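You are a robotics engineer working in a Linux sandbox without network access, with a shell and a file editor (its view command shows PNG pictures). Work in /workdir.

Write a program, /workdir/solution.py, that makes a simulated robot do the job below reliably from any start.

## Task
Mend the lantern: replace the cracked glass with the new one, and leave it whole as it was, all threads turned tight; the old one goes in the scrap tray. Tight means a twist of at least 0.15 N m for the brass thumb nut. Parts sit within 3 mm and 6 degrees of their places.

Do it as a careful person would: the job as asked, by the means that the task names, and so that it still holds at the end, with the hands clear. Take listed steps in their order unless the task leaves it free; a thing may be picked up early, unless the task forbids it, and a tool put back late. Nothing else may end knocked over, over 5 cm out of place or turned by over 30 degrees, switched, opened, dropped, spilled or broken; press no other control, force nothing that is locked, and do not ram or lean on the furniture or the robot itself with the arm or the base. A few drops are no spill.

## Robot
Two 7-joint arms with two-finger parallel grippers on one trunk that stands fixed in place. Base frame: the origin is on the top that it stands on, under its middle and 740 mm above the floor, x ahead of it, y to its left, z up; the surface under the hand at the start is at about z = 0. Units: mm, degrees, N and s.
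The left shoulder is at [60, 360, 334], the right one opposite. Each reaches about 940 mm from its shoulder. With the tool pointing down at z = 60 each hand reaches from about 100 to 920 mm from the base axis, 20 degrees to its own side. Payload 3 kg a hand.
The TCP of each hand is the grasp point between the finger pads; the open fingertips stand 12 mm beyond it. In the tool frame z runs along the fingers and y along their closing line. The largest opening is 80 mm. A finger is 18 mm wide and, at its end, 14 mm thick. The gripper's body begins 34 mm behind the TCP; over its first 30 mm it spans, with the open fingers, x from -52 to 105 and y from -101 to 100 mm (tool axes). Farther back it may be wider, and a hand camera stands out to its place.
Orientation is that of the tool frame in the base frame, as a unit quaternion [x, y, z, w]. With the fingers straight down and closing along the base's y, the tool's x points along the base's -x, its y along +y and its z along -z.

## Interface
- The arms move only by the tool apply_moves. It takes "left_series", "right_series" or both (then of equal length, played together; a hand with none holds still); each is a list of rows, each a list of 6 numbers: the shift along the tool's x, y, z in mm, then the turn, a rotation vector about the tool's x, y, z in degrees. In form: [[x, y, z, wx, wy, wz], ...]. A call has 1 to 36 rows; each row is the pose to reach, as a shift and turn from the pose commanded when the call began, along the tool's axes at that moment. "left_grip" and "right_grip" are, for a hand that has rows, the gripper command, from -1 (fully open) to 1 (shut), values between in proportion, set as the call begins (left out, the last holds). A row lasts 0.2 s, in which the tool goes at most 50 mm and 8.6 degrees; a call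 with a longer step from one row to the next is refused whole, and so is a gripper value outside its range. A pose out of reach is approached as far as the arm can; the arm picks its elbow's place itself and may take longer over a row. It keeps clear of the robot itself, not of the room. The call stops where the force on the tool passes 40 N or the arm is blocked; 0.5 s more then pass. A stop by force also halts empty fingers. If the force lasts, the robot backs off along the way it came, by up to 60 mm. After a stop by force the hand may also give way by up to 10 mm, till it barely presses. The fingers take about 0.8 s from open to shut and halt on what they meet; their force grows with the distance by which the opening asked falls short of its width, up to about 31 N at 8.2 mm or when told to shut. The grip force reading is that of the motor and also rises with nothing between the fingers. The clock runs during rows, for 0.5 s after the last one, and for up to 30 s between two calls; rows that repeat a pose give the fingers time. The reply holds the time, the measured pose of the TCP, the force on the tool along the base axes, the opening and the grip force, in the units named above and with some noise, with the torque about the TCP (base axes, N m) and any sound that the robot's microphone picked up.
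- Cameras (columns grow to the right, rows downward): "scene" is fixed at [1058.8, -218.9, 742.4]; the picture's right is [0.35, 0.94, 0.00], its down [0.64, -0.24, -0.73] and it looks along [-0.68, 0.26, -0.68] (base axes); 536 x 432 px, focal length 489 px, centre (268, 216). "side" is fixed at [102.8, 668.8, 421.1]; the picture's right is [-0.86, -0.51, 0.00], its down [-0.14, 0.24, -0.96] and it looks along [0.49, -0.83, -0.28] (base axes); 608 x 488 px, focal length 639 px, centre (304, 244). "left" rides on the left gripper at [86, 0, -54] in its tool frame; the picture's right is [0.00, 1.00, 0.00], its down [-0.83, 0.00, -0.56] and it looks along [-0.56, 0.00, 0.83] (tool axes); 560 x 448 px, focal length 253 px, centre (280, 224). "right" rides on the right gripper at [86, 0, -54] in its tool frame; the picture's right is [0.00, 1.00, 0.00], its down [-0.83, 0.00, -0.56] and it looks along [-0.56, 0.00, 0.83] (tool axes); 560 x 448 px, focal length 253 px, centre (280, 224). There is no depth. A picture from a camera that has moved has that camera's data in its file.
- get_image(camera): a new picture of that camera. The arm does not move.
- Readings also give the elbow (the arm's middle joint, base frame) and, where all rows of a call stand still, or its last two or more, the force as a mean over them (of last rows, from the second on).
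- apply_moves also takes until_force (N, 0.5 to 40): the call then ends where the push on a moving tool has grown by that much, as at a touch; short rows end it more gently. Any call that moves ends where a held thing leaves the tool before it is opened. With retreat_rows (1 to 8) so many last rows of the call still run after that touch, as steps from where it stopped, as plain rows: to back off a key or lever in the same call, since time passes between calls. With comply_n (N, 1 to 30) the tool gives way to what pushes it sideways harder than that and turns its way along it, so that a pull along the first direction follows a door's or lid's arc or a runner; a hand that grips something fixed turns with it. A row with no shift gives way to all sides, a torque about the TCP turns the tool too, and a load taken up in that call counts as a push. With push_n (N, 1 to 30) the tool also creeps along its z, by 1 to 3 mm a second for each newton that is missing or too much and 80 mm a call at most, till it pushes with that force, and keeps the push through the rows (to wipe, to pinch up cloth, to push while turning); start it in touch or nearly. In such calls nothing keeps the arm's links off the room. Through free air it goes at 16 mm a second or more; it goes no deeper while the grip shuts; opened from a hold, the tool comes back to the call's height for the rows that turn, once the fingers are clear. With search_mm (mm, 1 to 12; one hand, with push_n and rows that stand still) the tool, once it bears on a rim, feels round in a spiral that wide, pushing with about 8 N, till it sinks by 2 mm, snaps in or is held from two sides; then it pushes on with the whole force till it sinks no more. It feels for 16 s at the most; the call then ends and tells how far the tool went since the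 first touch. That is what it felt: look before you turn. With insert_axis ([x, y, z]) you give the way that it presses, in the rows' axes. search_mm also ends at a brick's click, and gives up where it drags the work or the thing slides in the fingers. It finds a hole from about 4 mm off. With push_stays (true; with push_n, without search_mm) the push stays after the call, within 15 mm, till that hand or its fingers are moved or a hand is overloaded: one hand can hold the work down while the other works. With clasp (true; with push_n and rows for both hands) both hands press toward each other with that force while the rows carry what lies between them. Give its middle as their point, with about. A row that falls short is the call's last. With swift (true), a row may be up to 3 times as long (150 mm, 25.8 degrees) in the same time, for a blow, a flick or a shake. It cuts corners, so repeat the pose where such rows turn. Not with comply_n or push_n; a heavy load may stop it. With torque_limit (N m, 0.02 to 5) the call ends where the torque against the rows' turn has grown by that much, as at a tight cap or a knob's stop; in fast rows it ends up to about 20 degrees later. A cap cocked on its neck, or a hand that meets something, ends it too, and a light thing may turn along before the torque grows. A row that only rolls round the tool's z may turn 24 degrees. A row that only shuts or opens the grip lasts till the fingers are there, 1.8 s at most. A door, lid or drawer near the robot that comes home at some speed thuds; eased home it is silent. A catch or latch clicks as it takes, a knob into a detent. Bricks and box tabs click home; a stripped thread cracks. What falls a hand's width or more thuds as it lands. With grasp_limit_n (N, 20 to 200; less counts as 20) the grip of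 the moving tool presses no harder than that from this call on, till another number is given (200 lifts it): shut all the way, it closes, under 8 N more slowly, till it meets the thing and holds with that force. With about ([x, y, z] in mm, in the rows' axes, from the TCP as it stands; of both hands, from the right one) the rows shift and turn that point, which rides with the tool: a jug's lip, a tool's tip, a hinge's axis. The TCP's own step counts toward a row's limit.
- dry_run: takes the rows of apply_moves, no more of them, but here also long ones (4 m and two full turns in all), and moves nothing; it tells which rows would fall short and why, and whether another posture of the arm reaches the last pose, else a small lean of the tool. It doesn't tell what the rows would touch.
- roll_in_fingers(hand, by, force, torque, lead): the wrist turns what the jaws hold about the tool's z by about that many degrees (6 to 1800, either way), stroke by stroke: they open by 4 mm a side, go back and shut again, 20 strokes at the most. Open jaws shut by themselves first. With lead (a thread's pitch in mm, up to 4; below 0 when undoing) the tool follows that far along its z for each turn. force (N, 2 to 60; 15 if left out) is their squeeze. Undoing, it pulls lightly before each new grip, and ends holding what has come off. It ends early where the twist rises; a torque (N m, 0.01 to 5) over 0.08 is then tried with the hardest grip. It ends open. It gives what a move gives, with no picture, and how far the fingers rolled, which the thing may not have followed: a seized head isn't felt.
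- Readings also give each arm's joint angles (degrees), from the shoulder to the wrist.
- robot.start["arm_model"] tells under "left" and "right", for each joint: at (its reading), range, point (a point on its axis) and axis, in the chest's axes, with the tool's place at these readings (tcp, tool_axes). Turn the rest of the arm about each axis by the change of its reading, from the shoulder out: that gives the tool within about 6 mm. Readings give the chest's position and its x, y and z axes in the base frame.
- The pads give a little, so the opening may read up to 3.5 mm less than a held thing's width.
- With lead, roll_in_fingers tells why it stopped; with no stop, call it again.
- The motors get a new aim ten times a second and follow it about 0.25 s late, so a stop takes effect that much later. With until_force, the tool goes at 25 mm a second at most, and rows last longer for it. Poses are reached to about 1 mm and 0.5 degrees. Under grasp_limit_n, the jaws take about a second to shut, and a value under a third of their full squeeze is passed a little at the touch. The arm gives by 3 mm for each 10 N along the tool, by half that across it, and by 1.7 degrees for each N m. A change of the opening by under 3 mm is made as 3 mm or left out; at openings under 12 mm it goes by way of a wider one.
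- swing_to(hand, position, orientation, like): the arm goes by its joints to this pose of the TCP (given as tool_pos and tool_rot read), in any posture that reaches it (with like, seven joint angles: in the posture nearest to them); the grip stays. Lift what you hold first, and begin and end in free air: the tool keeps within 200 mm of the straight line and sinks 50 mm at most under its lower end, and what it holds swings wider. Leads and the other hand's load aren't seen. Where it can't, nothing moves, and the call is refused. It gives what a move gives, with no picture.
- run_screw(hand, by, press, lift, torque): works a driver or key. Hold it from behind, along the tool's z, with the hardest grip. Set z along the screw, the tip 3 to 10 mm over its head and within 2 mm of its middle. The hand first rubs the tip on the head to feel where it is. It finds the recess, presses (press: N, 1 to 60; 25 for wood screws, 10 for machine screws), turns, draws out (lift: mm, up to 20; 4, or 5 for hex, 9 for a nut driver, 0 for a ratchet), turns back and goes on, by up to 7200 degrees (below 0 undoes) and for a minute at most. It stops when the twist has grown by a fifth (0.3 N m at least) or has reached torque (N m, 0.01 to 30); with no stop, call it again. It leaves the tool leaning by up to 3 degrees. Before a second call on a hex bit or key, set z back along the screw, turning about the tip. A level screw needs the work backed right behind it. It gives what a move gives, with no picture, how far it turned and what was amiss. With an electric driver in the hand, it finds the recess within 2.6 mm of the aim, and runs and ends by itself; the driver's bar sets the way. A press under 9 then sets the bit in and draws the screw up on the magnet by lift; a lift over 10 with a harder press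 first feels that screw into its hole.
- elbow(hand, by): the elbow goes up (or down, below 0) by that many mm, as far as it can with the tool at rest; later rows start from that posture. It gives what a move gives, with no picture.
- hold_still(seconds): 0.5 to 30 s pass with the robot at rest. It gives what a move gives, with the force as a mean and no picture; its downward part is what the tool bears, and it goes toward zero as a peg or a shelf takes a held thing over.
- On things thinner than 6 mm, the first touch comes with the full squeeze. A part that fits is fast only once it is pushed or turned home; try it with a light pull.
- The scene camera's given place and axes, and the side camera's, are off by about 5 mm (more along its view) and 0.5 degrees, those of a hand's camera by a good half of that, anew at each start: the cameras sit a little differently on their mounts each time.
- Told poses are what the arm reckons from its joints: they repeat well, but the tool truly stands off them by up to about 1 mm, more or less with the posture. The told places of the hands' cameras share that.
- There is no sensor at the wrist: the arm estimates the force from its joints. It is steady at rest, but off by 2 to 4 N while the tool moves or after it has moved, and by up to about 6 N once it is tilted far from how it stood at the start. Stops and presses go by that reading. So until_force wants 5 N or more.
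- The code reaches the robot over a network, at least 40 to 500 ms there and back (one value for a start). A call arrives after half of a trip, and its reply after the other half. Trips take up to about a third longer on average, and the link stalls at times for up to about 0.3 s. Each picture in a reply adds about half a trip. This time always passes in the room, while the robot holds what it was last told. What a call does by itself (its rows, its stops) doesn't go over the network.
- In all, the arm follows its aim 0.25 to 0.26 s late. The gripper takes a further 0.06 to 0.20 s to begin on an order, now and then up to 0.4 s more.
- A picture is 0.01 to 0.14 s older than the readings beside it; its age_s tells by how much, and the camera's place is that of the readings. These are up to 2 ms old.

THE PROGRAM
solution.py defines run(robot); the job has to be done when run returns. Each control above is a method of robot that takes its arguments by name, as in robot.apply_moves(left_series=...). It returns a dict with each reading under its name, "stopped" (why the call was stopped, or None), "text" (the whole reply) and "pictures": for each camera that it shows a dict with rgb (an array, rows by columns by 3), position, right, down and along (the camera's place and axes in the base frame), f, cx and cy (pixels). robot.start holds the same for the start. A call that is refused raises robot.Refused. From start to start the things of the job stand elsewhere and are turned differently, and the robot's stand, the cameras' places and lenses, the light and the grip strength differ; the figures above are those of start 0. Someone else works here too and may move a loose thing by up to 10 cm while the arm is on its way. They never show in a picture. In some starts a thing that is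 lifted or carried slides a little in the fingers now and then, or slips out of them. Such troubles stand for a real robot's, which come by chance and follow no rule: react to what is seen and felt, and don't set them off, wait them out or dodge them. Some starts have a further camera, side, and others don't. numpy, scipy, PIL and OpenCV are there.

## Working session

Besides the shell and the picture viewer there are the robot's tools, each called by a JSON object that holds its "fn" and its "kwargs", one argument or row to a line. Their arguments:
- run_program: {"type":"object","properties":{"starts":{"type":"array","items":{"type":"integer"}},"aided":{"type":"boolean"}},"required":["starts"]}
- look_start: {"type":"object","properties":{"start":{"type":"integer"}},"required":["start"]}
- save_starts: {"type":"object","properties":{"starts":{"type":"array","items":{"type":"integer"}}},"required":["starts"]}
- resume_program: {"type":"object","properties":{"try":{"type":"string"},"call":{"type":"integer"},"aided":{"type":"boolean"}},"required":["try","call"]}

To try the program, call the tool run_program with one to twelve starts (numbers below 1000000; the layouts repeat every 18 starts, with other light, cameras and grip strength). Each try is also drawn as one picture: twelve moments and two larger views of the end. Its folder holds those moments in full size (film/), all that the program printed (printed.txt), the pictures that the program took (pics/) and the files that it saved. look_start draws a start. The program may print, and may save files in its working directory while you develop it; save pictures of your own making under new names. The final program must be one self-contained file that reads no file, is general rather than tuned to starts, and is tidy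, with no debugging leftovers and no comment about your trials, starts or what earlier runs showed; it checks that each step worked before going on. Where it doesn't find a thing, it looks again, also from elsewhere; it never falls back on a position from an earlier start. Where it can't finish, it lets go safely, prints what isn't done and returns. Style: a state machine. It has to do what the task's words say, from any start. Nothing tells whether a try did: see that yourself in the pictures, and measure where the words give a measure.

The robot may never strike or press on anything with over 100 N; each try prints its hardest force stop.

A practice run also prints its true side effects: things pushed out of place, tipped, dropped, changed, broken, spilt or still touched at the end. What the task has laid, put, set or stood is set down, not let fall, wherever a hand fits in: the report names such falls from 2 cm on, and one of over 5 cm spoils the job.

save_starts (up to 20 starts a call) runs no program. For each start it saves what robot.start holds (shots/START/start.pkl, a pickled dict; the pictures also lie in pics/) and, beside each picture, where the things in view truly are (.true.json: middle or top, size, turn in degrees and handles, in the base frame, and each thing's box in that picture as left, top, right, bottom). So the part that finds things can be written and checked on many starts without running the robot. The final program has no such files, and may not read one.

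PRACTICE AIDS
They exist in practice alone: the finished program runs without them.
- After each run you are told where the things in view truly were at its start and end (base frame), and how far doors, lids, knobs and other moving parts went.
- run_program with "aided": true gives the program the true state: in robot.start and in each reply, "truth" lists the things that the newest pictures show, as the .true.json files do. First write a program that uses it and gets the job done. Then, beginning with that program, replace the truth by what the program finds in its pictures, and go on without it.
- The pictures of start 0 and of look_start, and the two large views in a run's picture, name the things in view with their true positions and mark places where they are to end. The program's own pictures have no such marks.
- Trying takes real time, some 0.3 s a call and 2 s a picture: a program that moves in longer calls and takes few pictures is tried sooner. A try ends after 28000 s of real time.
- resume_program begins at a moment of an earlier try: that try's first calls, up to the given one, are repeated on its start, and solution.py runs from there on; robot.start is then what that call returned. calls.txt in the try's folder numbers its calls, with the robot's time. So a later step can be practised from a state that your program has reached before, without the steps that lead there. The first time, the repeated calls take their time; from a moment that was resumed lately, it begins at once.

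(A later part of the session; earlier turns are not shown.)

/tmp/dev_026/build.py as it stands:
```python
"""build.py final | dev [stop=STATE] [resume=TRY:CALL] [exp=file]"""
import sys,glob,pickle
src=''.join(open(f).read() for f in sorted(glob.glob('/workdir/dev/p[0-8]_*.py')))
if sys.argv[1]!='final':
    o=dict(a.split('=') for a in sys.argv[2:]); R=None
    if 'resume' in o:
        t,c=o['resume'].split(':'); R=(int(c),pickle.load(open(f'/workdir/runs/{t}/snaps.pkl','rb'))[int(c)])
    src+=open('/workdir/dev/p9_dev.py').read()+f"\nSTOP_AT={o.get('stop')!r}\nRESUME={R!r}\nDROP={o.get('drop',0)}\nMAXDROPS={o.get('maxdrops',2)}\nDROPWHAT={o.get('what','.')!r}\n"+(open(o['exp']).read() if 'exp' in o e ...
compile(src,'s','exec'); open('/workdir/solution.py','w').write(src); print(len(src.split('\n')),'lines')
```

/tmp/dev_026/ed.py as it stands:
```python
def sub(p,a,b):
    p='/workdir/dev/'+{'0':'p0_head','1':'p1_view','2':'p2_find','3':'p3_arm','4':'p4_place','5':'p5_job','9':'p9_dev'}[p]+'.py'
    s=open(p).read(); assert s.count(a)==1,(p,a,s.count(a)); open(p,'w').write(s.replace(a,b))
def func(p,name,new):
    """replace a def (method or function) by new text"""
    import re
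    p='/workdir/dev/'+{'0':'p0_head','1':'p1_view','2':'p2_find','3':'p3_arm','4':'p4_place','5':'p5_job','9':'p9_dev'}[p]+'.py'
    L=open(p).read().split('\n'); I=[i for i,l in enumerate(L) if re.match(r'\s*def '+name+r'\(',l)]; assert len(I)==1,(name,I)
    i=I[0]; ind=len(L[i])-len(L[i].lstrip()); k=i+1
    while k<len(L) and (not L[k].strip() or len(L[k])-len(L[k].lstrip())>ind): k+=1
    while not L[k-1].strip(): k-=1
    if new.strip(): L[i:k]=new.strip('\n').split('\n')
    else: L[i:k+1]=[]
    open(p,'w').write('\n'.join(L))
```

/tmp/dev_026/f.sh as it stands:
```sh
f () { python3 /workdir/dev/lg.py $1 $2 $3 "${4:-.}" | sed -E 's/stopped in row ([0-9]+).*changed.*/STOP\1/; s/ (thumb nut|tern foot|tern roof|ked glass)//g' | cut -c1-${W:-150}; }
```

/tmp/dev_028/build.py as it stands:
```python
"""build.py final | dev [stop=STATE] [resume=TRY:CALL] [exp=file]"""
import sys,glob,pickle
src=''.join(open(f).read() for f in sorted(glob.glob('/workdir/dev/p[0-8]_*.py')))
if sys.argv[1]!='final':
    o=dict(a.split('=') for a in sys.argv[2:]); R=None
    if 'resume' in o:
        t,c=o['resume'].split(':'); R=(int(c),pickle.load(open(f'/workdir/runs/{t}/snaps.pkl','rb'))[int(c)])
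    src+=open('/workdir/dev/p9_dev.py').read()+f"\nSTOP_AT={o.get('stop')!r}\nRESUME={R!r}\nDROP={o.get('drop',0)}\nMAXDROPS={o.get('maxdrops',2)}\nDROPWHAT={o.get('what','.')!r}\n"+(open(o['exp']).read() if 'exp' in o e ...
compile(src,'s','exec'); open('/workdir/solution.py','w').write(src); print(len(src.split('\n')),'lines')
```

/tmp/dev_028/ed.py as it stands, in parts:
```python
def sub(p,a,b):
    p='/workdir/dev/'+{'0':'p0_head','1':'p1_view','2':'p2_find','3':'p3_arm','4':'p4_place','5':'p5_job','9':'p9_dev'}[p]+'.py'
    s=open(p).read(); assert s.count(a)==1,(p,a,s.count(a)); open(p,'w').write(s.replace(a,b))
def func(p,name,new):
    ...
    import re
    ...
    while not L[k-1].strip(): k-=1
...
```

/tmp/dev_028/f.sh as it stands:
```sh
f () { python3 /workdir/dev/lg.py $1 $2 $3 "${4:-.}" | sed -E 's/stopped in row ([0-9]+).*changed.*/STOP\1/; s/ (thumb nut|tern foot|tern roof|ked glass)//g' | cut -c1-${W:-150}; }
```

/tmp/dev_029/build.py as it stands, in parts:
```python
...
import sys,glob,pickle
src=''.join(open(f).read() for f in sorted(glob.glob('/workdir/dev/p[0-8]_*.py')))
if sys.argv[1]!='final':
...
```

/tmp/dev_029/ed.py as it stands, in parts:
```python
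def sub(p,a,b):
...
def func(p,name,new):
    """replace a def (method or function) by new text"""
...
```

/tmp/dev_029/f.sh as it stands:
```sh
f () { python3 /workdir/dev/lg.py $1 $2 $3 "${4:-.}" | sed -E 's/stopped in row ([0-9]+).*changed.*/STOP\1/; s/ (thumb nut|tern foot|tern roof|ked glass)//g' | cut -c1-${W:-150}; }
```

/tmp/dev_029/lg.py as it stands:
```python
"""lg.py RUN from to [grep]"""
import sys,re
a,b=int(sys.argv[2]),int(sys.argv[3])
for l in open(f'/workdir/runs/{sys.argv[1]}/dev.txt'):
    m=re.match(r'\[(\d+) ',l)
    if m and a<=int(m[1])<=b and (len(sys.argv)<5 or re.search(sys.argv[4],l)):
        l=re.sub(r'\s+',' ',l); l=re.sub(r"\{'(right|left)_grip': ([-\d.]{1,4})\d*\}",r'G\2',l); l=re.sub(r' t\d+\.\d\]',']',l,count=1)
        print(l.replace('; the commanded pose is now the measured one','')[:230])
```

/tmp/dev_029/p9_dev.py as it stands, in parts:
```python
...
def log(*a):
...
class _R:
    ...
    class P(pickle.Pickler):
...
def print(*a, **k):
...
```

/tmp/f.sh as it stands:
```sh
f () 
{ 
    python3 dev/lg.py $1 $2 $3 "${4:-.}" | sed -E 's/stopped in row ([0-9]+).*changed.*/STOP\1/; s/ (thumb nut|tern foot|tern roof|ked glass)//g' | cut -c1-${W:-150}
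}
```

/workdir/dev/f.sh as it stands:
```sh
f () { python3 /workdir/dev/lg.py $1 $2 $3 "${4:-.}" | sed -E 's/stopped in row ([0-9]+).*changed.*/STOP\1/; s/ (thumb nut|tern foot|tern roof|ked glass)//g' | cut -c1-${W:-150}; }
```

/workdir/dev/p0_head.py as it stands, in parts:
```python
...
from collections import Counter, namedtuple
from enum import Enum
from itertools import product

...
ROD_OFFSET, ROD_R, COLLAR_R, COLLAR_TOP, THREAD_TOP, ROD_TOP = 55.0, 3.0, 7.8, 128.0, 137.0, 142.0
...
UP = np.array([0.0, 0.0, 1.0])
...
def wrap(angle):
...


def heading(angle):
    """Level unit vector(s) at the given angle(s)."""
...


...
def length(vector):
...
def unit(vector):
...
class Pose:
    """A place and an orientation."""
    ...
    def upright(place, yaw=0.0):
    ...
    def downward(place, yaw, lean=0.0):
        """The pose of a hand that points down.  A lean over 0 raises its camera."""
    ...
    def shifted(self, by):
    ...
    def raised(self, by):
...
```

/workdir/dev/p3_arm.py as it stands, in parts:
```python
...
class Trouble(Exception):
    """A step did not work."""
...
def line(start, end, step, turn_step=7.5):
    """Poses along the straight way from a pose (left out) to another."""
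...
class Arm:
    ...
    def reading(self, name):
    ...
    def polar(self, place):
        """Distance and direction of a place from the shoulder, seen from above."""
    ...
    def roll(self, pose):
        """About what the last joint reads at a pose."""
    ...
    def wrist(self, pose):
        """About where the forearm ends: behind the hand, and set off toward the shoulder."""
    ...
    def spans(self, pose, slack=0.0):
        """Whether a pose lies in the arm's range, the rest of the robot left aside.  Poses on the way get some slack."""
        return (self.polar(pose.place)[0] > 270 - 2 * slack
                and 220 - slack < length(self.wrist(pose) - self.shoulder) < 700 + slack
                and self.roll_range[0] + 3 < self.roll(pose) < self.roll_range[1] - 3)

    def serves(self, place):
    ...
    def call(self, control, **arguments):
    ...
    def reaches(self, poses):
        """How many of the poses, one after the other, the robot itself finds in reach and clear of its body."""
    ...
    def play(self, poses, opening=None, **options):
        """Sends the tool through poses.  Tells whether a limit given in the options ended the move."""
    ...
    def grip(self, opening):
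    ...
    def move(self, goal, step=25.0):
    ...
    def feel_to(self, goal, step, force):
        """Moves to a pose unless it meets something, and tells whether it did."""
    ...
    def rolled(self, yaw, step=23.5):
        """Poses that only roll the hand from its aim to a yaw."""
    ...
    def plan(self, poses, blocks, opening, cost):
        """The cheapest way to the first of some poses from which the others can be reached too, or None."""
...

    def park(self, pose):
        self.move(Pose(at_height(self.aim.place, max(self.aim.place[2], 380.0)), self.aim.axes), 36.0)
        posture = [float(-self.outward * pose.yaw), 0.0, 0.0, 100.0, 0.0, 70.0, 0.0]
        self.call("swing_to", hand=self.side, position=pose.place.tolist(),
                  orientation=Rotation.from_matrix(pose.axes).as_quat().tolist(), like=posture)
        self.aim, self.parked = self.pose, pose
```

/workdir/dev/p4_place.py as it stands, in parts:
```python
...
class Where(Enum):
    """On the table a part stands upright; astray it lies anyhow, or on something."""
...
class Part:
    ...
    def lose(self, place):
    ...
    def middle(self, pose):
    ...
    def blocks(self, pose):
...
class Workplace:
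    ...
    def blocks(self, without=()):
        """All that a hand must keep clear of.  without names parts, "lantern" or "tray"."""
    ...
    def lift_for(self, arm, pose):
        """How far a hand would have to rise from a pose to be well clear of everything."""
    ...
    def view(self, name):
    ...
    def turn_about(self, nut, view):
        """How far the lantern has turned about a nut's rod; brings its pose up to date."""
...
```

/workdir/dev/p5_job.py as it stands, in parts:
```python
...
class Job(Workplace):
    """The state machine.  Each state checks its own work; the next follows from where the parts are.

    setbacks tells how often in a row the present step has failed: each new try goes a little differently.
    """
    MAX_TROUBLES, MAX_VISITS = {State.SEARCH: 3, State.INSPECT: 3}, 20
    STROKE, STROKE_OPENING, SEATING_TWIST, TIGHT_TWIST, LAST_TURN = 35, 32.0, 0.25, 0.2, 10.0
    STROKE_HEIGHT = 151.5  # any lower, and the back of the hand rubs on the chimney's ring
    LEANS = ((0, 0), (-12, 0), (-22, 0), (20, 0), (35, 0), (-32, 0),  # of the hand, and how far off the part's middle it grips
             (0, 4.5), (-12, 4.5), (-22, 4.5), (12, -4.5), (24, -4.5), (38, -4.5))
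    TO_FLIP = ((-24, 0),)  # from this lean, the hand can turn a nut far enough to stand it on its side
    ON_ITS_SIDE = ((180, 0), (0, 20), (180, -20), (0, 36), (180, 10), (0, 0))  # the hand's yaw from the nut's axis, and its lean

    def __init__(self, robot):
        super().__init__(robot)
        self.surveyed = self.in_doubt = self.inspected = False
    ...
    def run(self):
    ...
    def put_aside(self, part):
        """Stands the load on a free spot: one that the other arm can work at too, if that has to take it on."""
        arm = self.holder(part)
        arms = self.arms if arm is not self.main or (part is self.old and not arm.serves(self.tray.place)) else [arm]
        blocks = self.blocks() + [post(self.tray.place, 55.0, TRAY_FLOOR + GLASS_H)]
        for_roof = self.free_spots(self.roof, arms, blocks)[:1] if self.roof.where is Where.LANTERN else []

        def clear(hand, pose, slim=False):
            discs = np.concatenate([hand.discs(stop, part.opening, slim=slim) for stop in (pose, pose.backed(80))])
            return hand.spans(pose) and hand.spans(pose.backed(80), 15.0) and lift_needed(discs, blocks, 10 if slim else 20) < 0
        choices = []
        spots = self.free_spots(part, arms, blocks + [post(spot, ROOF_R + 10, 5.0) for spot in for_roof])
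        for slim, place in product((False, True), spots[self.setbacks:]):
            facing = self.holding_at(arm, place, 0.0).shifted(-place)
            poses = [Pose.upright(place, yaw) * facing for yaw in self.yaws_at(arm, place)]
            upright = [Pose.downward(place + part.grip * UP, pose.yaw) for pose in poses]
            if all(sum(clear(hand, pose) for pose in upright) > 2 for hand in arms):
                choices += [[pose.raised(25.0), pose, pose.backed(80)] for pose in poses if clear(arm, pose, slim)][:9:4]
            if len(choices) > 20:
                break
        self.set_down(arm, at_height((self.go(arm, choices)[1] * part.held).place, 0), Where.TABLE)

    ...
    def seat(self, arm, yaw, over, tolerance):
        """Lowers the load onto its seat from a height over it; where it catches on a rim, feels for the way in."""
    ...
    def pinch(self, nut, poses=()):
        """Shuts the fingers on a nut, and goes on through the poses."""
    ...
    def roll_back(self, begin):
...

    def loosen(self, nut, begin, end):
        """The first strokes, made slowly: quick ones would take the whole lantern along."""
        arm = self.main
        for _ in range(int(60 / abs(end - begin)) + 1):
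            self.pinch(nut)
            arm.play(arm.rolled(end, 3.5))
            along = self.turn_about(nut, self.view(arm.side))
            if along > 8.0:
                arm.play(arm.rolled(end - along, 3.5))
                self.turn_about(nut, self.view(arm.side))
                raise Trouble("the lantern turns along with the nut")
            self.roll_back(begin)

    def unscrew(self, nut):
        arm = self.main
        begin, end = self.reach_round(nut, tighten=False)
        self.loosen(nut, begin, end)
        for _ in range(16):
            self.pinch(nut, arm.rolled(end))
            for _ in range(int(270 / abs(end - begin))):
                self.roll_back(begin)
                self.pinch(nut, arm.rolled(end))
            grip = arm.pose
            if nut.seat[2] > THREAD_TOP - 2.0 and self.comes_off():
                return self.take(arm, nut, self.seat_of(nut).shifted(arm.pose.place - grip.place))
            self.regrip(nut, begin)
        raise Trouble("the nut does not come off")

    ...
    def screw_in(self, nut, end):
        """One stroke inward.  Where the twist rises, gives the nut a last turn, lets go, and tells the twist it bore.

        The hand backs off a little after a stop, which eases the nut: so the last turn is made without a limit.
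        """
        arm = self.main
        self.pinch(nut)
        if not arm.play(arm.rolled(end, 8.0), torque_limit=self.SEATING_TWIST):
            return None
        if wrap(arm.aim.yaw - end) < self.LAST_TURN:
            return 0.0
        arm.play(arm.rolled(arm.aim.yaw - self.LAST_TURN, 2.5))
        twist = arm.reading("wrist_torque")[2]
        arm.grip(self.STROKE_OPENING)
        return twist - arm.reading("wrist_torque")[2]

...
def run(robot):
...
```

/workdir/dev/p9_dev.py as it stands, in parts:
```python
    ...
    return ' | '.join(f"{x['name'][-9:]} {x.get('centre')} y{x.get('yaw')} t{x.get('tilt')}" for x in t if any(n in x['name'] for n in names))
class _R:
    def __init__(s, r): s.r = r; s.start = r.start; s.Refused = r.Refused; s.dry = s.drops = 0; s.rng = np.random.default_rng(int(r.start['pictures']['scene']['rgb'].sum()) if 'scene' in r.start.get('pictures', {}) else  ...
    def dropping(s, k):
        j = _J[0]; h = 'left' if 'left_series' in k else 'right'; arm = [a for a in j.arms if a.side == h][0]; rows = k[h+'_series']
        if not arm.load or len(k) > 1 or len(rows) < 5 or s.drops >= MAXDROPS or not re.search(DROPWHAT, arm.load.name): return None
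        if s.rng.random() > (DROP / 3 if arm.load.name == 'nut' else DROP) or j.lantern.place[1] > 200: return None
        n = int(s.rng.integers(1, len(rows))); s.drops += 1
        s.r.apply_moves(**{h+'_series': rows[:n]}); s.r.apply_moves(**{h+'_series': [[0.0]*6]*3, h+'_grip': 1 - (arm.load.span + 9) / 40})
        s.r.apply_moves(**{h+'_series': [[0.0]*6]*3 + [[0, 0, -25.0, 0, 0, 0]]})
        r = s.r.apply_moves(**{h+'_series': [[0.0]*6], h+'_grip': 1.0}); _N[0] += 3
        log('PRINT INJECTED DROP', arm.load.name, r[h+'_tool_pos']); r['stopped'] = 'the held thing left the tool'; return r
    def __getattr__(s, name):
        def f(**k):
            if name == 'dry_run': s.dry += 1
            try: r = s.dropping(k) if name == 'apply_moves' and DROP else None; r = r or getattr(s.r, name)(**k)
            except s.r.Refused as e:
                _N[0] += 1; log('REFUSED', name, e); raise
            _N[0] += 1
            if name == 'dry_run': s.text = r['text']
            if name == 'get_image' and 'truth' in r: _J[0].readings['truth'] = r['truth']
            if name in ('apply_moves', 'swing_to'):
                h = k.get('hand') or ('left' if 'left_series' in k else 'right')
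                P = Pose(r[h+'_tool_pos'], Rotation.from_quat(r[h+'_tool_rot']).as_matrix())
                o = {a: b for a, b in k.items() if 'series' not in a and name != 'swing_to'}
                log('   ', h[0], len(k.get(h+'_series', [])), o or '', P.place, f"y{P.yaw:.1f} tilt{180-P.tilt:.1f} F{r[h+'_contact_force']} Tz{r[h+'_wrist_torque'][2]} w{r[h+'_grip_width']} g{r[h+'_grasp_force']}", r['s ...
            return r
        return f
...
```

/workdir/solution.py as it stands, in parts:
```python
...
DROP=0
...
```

```bash
cd /workdir; . dev/f.sh; W=150 f 030_start205 226 262 | grep -v guesses; W=150 f 030_start205 262 592 'dry' | awk '{$1="";print}' | sed -E 's/.* to //' | sort | uniq -c | sort -rn | head -30; W=170 f 030_start7 227 240
```

```text
[226] fit NUT [32] [203. -42.7 0. ] y6.1 t0.0 d[-0. -0.2 0. ] s0.89 ok [203.0, -43.0, 6.0] y28.0 t0 | [210.0, 279.0, 137.0] y-135.0 t0 
[226] STATE UNSCREW nut dry 67 real 332 cpu 6 
[226] PRINT LIE flat 
[226] STATE PICK_UP nut dry 67 real 332 cpu 6 
[228] r 15 G-0.1 [180.2 -23.5 85.6] y-40.7 tilt23.5 F[-0.4, -0.5, 0.8] Tz-0.04 w43.6 g0.0 
[229] r 2 [180.2 -23.5 85.6] y-40.7 tilt23.5 F[-0.4, -0.3, 0.8] Tz-0.05 w43.6 g0.1 
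[230] r 2 [180.2 -23.5 85.6] y-40.7 tilt23.5 F[-0.3, -0.4, 0.8] Tz-0.06 w43.6 g0.1 
[231] r 2 [180.2 -23.5 85.6] y-40.7 tilt23.5 F[-0.4, -0.5, 0.9] Tz-0.04 w43.6 g0.0 
[232] r 16 {'until_force': 7.0} [203.3 -42.8 16.6] y-40.7 tilt23.4 F[2.0, 0.6, 2.7] Tz0.18 w43.6 g0.1 
[233] r 2 [202. -42.5 17.8] y-42.5 tilt24.3 F[2.8, 1.5, 1.3] Tz-0.2 w43.6 g0.0 
[234] r 2 [203.8 -42.4 18. ] y-42.3 tilt23.7 F[0.6, 1.9, 1.9] Tz-0.21 w43.6 g0.0 
[235] r 2 [202.8 -43.1 17.9] y-42.3 tilt23.8 F[1.2, 1.4, 0.3] Tz-0.07 w43.6 g0.0 
[236] r 1 G1.0 [202.6 -42.9 17.9] y-42.3 tilt24.1 F[0.6, 0.5, 1.0] Tz-0.09 w22.4 g33.3 
[237] r 5 {'until_force': 12.0} [203. -43.5 33.1] y-42.1 tilt24.3 F[0.3, -0.2, 2.3] Tz-0.11 w22.4 g33.1 
[238] fit NUT [33] [202.8 -43.7 27.1] y-42.1 t179.6 d[-0.6 -0.3 -0.1] s0.00 BAD [203.0, -43.0, 22.0] y27.0 t0 | [210.0, 279.0, 137.0] y-135.0 t0 
[238] best_fit 0 of 33 
[238] fit NUT [33] [205.8 -45.6 27.5] y-42.3 t151.8 d[ 0.2 -0.2 -0.6] s0.00 BAD [203.0, -43.0, 22.0] y27.0 t0 | [210.0, 279.0, 137.0] y-135.0 t0 
[238] STATE PUT_ASIDE nut dry 68 real 347 cpu 7 
[239] dry r 3/36 at [203. -43. 109.] y-42 roll108 to [ 331. -136. 73.] y-46 joint 1, 7 at its end (1 is at the shoulder) 
[240] dry r 2/36 at [203. -43. 111.] y-42 roll108 to [ 331. -136. 73.] y-46 joint 1, 7 at its end (1 is at the shoulder) 
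[241] dry r 2/36 at [203. -43. 150.] y-42 roll108 to [ 331. -136. 73.] y-46 joint 1, 7 at its end (1 is at the shoulder) 
[242] dry r 2/36 at [203. -43. 126.] y-42 roll108 to [ 331. -136. 73.] y-46 joint 1, 7 at its end (1 is at the shoulder) 
[243] dry r 3/36 at [203. -43. 110.] y-42 roll108 to [ 331. -136. 73.] y-46 joint 1, 7 at its end (1 is at the shoulder) 
[244] dry r 3/36 at [203. -43. 126.] y-42 roll108 to [ 331. -136. 73.] y-46 joint 1, 7 at its end (1 is at the shoulder) 
[245] dry r 2/36 at [203. -43. 111.] y-42 roll108 to [ 331. -136. 73.] y-46 joint 1, 7 at its end (1 is at the shoulder) 
[246] dry r 2/36 at [203. -43. 123.] y-42 roll108 to [ 331. -136. 73.] y-46 joint 1, 7 at its end (1 is at the shoulder) 
[247] dry r 2/36 at [203. -43. 107.] y-42 roll108 to [ 458. -139. 73.] y-35 joint 1, 7 at its end (1 is at the shoulder) 
[248] dry r 2/36 at [203. -43. 126.] y-42 roll108 to [ 458. -139. 73.] y-35 joint 1, 7 at its end (1 is at the shoulder) 
[249] dry r 2/36 at [203. -43. 124.] y-42 roll108 to [ 458. -139. 73.] y-35 joint 1, 7 at its end (1 is at the shoulder) 
[250] dry r 2/36 at [203. -43. 146.] y-42 roll108 to [ 458. -139. 73.] y-35 joint 1, 7 at its end (1 is at the shoulder) 
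[251] dry r 2/36 at [203. -43. 127.] y-42 roll108 to [ 458. -139. 73.] y-35 joint 1, 7 at its end (1 is at the shoulder) 
[252] dry r 2/36 at [203. -43. 124.] y-42 roll108 to [ 458. -139. 73.] y-35 joint 1, 7 at its end (1 is at the shoulder) 
[253] dry r 2/36 at [203. -43. 125.] y-42 roll108 to [ 458. -139. 73.] y-35 joint 1, 7 at its end (1 is at the shoulder) 
[254] dry r 2/36 at [203. -43. 111.] y-42 roll108 to [ 458. -139. 73.] y-35 joint 1, 7 at its end (1 is at the shoulder) 
[255] dry r 2/36 at [203. -43. 126.] y-42 roll108 to [ 439. -157. 73.] y-59 joint 1, 7 at its end (1 is at the shoulder) 
[256] dry r 2/36 at [203. -43. 107.] y-42 roll108 to [ 439. -157. 73.] y-59 joint 1, 7 at its end (1 is at the shoulder) 
[257] dry r 2/36 at [203. -43. 127.] y-42 roll108 to [ 439. -157. 73.] y-59 joint 1, 7 at its end (1 is at the shoulder) 
[258] dry r 1/36 at [203. -43. 109.] y-42 roll108 to [ 439. -157. 73.] y-59 joint 1, 7 at its end (1 is at the shoulder) 
[259] dry r 2/36 at [203. -43. 126.] y-42 roll108 to [ 439. -157. 73.] y-59 joint 1, 7 at its end (1 is at the shoulder) 
[260] dry r 2/36 at [203. -43. 127.] y-42 roll108 to [ 439. -157. 73.] y-59 joint 1, 7 at its end (1 is at the shoulder) 
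[261] dry r 2/36 at [203. -43. 108.] y-42 roll108 to [ 439. -157. 73.] y-59 joint 1, 7 at its end (1 is at the shoulder) 
[262] dry r 3/36 at [203. -43. 143.] y-42 roll108 to [ 439. -157. 73.] y-59 joint 1, 7 at its end (1 is at the shoulder) 
     16 [ 551. -108. 73.] y17 joint 1, 7 at its end (1 is at the shoulder)
     16 [ 545. -159. 73.] y-31 joint 1, 7 at its end (1 is at the shoulder)
     16 [ 515. -185. 73.] y-67 joint 1, 7 at its end (1 is at the shoulder)
     16 [ 505. -118. 73.] y8 joint 1, 7 at its end (1 is at the shoulder)
     16 [ 491. -168. 73.] y-40 joint 1, 7 at its end (1 is at the shoulder)
     16 [ 457. -188. 73.] y-76 joint 1, 7 at its end (1 is at the shoulder)
     16 [ 457. -141. 73.] y8 joint 1, 7 at its end (1 is at the shoulder)
     16 [ 443. -191. 73.] y-40 joint 1, 7 at its end (1 is at the shoulder)
     16 [ 431. -167. 73.] y17 joint 1, 7 at its end (1 is at the shoulder)
     16 [ 425. -219. 73.] y-31 joint 1, 7 at its end (1 is at the shoulder)
     16 [ 411. -162. 73.] y-34 joint 1, 7 at its end (1 is at the shoulder)
     16 [ 410. -212. 73.] y-76 joint 1, 7 at its end (1 is at the shoulder)
     16 [ 403. -172. 73.] y-46 joint 1, 7 at its end (1 is at the shoulder)
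     16 [ 396. -149. 73.] y12 joint 1, 7 at its end (1 is at the shoulder)
     16 [ 395. -245. 73.] y-67 joint 1, 7 at its end (1 is at the shoulder)
     16 [ 386. -200. 73.] y-36 joint 1, 7 at its end (1 is at the shoulder)
     16 [ 358. -168. 73.] y-41 joint 1, 7 at its end (1 is at the shoulder)
     16 [ 354. -223. 73.] y-72 joint 1, 7 at its end (1 is at the shoulder)
     16 [ 337. -184. 73.] y-65 joint 1, 7 at its end (1 is at the shoulder)
      9 [ 439. -157. 73.] y-59 joint 1, 7 at its end (1 is at the shoulder)
      8 [ 458. -139. 73.] y-35 joint 1, 7 at its end (1 is at the shoulder)
      8 [ 331. -136. 73.] y-46 joint 1, 7 at its end (1 is at the shoulder)
[227] fit NUT [32] [203.4 -41.2 0. ] y54.5 t0.0 d[-0.2 0.2 0. ] s0.96 ok [203.0, -42.0, 6.0] y77.0 t0 | [211.0, 280.0, 137.0] y-134.0 t0 
[227] STATE UNSCREW nut dry 67 real 289 cpu 7 
[227] PRINT LIE flat 
[227] STATE PICK_UP nut dry 67 real 289 cpu 7 
[229] r 27 G-0.1 [180.3 -21.7 85.7] y-40.4 tilt23.4 F[1.6, -0.6, 0.2] Tz0.09 w43.5 g0.0 
[230] r 2 [180.3 -21.6 85.7] y-40.4 tilt23.4 F[1.6, -0.6, 0.2] Tz0.11 w43.5 g0.0 
[231] r 2 [180.3 -21.6 85.7] y-40.4 tilt23.4 F[1.6, -0.6, 0.3] Tz0.09 w43.5 g0.2 
[232] r 2 [180.3 -21.6 85.7] y-40.4 tilt23.4 F[1.7, -0.6, 0.3] Tz0.09 w43.5 g0.0 
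[233] r 16 {'until_force': 7.0} [203.5 -41.1 17.1] y-40.4 tilt23.4 F[0.1, -0.1, 0.9] Tz0.23 w43.5 g0.0 
[234] r 2 [203.8 -40.8 18.3] y-42.2 tilt24.3 F[1.2, -0.4, 1.8] Tz0.02 w43.5 g0.0 
[235] r 2 [203. -41.7 17.3] y-42.1 tilt23.8 F[1.3, -0.9, 1.9] Tz0.06 w43.5 g0.0 
[236] r 2 [203.8 -41. 17.3] y-42.2 tilt23.8 F[2.0, -0.6, 1.3] Tz0.04 w43.5 g0.0 
[237] r 1 G1.0 [203.9 -41.3 17.5] y-42.2 tilt24.4 F[0.4, -1.3, 0.3] Tz0.08 w22.5 g41.2 stopped in row 1 (right hand): the force on the tool passed its limit at 40 N (the 
[237] PRINT PICK_UP: the right arm did not get there: stopped in row 1 (right hand): the force on the tool passed its limit at 40 N (the readings are from after the stop)
[238] r 1 G0.18 [203.9 -41.3 17.4] y-42.2 tilt24.4 F[0.5, -1.3, 0.2] Tz0.08 w32.5 g0.1 
[239] dry r 0/1 at [158. 0. 154.] y-42 roll117 to [158. 0. 154.] y-42 the robot's body 
```

```bash
cd /workdir; cat > /tmp/e.py <<'EOF'
import sys; sys.path.insert(0,'/workdir/dev')
from ed import *
# elbow
sub('3','''    def park(self, pose):
''','''    def elbow_sway(self):
        """How far the elbow stands beside the upright plane through shoulder and wrist."""
        return float(abs((self.reading("elbow") - self.shoulder) @ unit(np.cross(self.wrist(self.pose) - self.shoulder, UP))))

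    def raise_elbow(self):
        """Brings the elbow back up where it has drifted aside: the clearances count on that."""
        if self.elbow_sway() > 110.0:
            with suppress(Trouble):
                self.call("elbow", hand=self.side, by=300.0)

    def park(self, pose):
''')
sub('0','from enum import Enum\n','from contextlib import suppress\nfrom enum import Enum\n')
sub('4','''        blocks = self.blocks()
        for poses in choices:
            path = arm.plan(poses, blocks, arm.opening if opening is None else opening, cost)
            if path:
                arm.play(path, opening)
''','''        blocks = self.blocks()
        for poses in choices:
            path = arm.plan(poses, blocks, arm.opening if opening is None else opening, cost)
            if path:
                arm.play(path, opening)
                arm.raise_elbow()
''')
sub('3','''        return (self.polar(pose.place)[0] > 270 - 2 * slack
                and 220 - slack < length(self.wrist(pose) - self.shoulder) < 700 + slack
                and self.roll_range[0] + 3 < self.roll(pose) < self.roll_range[1] - 3)
''','''        spare = max(3.0, (180.0 - pose.tilt - slack) / 2)
        return (self.polar(pose.place)[0] > 270 - 2 * slack
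                and 220 - slack < length(self.wrist(pose) - self.shoulder) < 700 + slack
                and self.roll_range[0] + spare < self.roll(pose) < self.roll_range[1] - spare)
''')
# recover
func('5','recover','''
    def ways_out(self, arm):
        """Poses to which a hand can withdraw: straight up or back, or else aslant toward more room, coming upright."""
        goal = (arm.aim.raised if arm.load else arm.aim.backed)(float(np.clip(self.lift_for(arm, arm.aim), 10.0, 150.0)))
        aslant = [pose.shifted(by * heading(direction)) for by in (40, 80) for direction in range(0, 360, 45)
                  for pose in (Pose.downward(goal.place, goal.yaw), goal)]
        aslant = sorted(filter(arm.spans, aslant), key=lambda pose: self.lift_for(arm, pose))
        cornered = self.setbacks > 1 and aslant and self.lift_for(arm, aslant[0]) < 0
        return aslant[:1] * bool(cornered) + [goal] + aslant + [arm.aim.raised(10.0)]

    def recover(self):
        """Takes stock after a trouble, and lifts the hands out of it."""
        for part in self.parts:
            if part.where is Where.ASTRAY:
                part.lose(part.middle(part.pose))
        for arm in self.arms:
            if arm.parked:
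                continue
            try:
                arm.aim = arm.pose
                if not arm.load and arm.opening < 70:
                    arm.grip(arm.opening + 10)
                for goal in self.ways_out(arm):
                    way = line(arm.aim, goal, 30.0)
                    if arm.reaches(way) == len(way):
                        arm.feel_to(goal, 5.0, 15.0)
                        break
            except Trouble as trouble:
                print(f"RECOVER: {trouble}")
''')
# fallen-back nut, torque limit
func('5','loosen','''
    def loosen(self, nut, begin, end):
        """The first strokes, made slowly: quick ones would take the whole lantern along.  A hard spot gets a short push."""
        arm, undone = self.main, 0.0
        for _ in range(8):
            self.pinch(nut)
            if arm.play(arm.rolled(end, 3.5), torque_limit=self.UNDOING_TWIST):
                arm.play(arm.rolled(arm.aim.yaw + min(wrap(end - arm.aim.yaw), 14.0), 3.5))
            else:
                undone += end - begin
            along = self.turn_about(nut, self.view(arm.side))
            if along > 6.0:
                arm.play(arm.rolled(arm.aim.yaw - along, 3.5))
                self.turn_about(nut, self.view(arm.side))
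                raise Trouble("the lantern turns along with the nut")
            self.roll_back(begin)
            if undone > 60.0:
                return None
        raise Trouble("the nut does not loosen")
''')
sub('5','''        self.loosen(nut, begin, end)
''','''        if nut.seat[2] > THREAD_TOP - 2.0:  # one that has fallen back on may bind, till it has been turned in a little
            self.roll_back(end)
            self.pinch(nut, arm.rolled(begin, 8.0))
        self.loosen(nut, begin, end)
''')
sub('5','''    STROKE, STROKE_OPENING, SEATING_TWIST, TIGHT_TWIST, LAST_TURN = 35, 32.0, 0.25, 0.2, 10.0
''','''    STROKE, STROKE_OPENING, LAST_TURN = 35, 32.0, 10.0
    UNDOING_TWIST, SEATING_TWIST, TIGHT_TWIST = 0.4, 0.25, 0.2  # N m
''')
sub('9','''f"y{P.yaw:.1f} tilt{180-P.tilt:.1f} F''','''f"y{P.yaw:.1f} tilt{180-P.tilt:.1f} e{sway(h, r):.0f} F''')
sub('9','''if name in ('apply_moves', 'swing_to'):''','''if name in ('apply_moves', 'swing_to', 'elbow'):''')
sub('9','''class _R:''','''def sway(h, r):
    a = [a for a in _J[0].arms if a.side == h][0]; P = Pose(r[h+'_tool_pos'], Rotation.from_quat(r[h+'_tool_rot']).as_matrix())
    return (np.array(r[h+'_elbow']) - a.shoulder) @ unit(np.cross(a.wrist(P) - a.shoulder, UP))
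class _R:''')
EOF
python3 /tmp/e.py; sed -i 's/                return None\n        raise Trouble("the nut does not loosen")/X/' dev/p5_job.py; python3 - <<'EOF'
import sys; sys.path.insert(0,'/workdir/dev')
from ed import *
sub('5','''                return None
        raise Trouble("the nut does not loosen")''','''                return
        raise Trouble("the nut does not loosen")''')
EOF
cat > dev/x6.py <<'EOF'

def experiment(j):
    """drops the first nut back on its rod, twice; then tests the elbow control"""
    take, st = Job.take, dict(n=0)
    def t(self, arm, part, pose):
        was = part.where
        take(self, arm, part, pose)
        if part in self.nuts and was is Where.LANTERN and st['n'] < 3:
            st['n'] += 1
            arm.move(arm.aim.raised(10.0 * st['n'])); arm.load = None; arm.grip(32.0); arm.play([arm.aim] * 3); part.lose(arm.pose.place)
            log('PRINT INJECTED DROP on rod'); raise Trouble('the nut left the fingers')
    Job.take = t
    j.run()
EOF
python3 dev/build.py dev exp=dev/x6.py; sed -n '/def loosen/,/def set_nut/p' dev/p5_job.py
```

```text
2229 lines
    def loosen(self, nut, begin, end):
        """The first strokes, made slowly: quick ones would take the whole lantern along.  A hard spot gets a short push."""
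        arm, undone = self.main, 0.0
        for _ in range(8):
            self.pinch(nut)
            if arm.play(arm.rolled(end, 3.5), torque_limit=self.UNDOING_TWIST):
                arm.play(arm.rolled(arm.aim.yaw + min(wrap(end - arm.aim.yaw), 14.0), 3.5))
            else:
                undone += end - begin
            along = self.turn_about(nut, self.view(arm.side))
            if along > 6.0:
                arm.play(arm.rolled(arm.aim.yaw - along, 3.5))
                self.turn_about(nut, self.view(arm.side))
                raise Trouble("the lantern turns along with the nut")
            self.roll_back(begin)
            if undone > 60.0:
                return
        raise Trouble("the nut does not loosen")

    def unscrew(self, nut):
        arm = self.main
        begin, end = self.reach_round(nut, tighten=False)
        if nut.seat[2] > THREAD_TOP - 2.0:  # one that has fallen back on may bind, till it has been turned in a little
            self.roll_back(end)
            self.pinch(nut, arm.rolled(begin, 8.0))
        self.loosen(nut, begin, end)
        for _ in range(16):
            self.pinch(nut, arm.rolled(end))
            for _ in range(int(270 / abs(end - begin))):
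                self.roll_back(begin)
                self.pinch(nut, arm.rolled(end))
            grip = arm.pose
            if nut.seat[2] > THREAD_TOP - 2.0 and self.comes_off():
                return self.take(arm, nut, self.seat_of(nut).shifted(arm.pose.place - grip.place))
            self.regrip(nut, begin)
        raise Trouble("the nut does not come off")

    def set_nut(self, nut):
```

```bash
cd /workdir; python3 - <<'EOF'
import sys; sys.path.insert(0,'/workdir/dev')
from ed import *
sub('4','''        blocks = self.blocks()
        for poses in choices:
            path = arm.plan(''','''        blocks = self.blocks()
        arm.raise_elbow()
        for poses in choices:
            path = arm.plan(''')
EOF
python3 dev/build.py dev exp=dev/x6.py
```

```text
2230 lines
```

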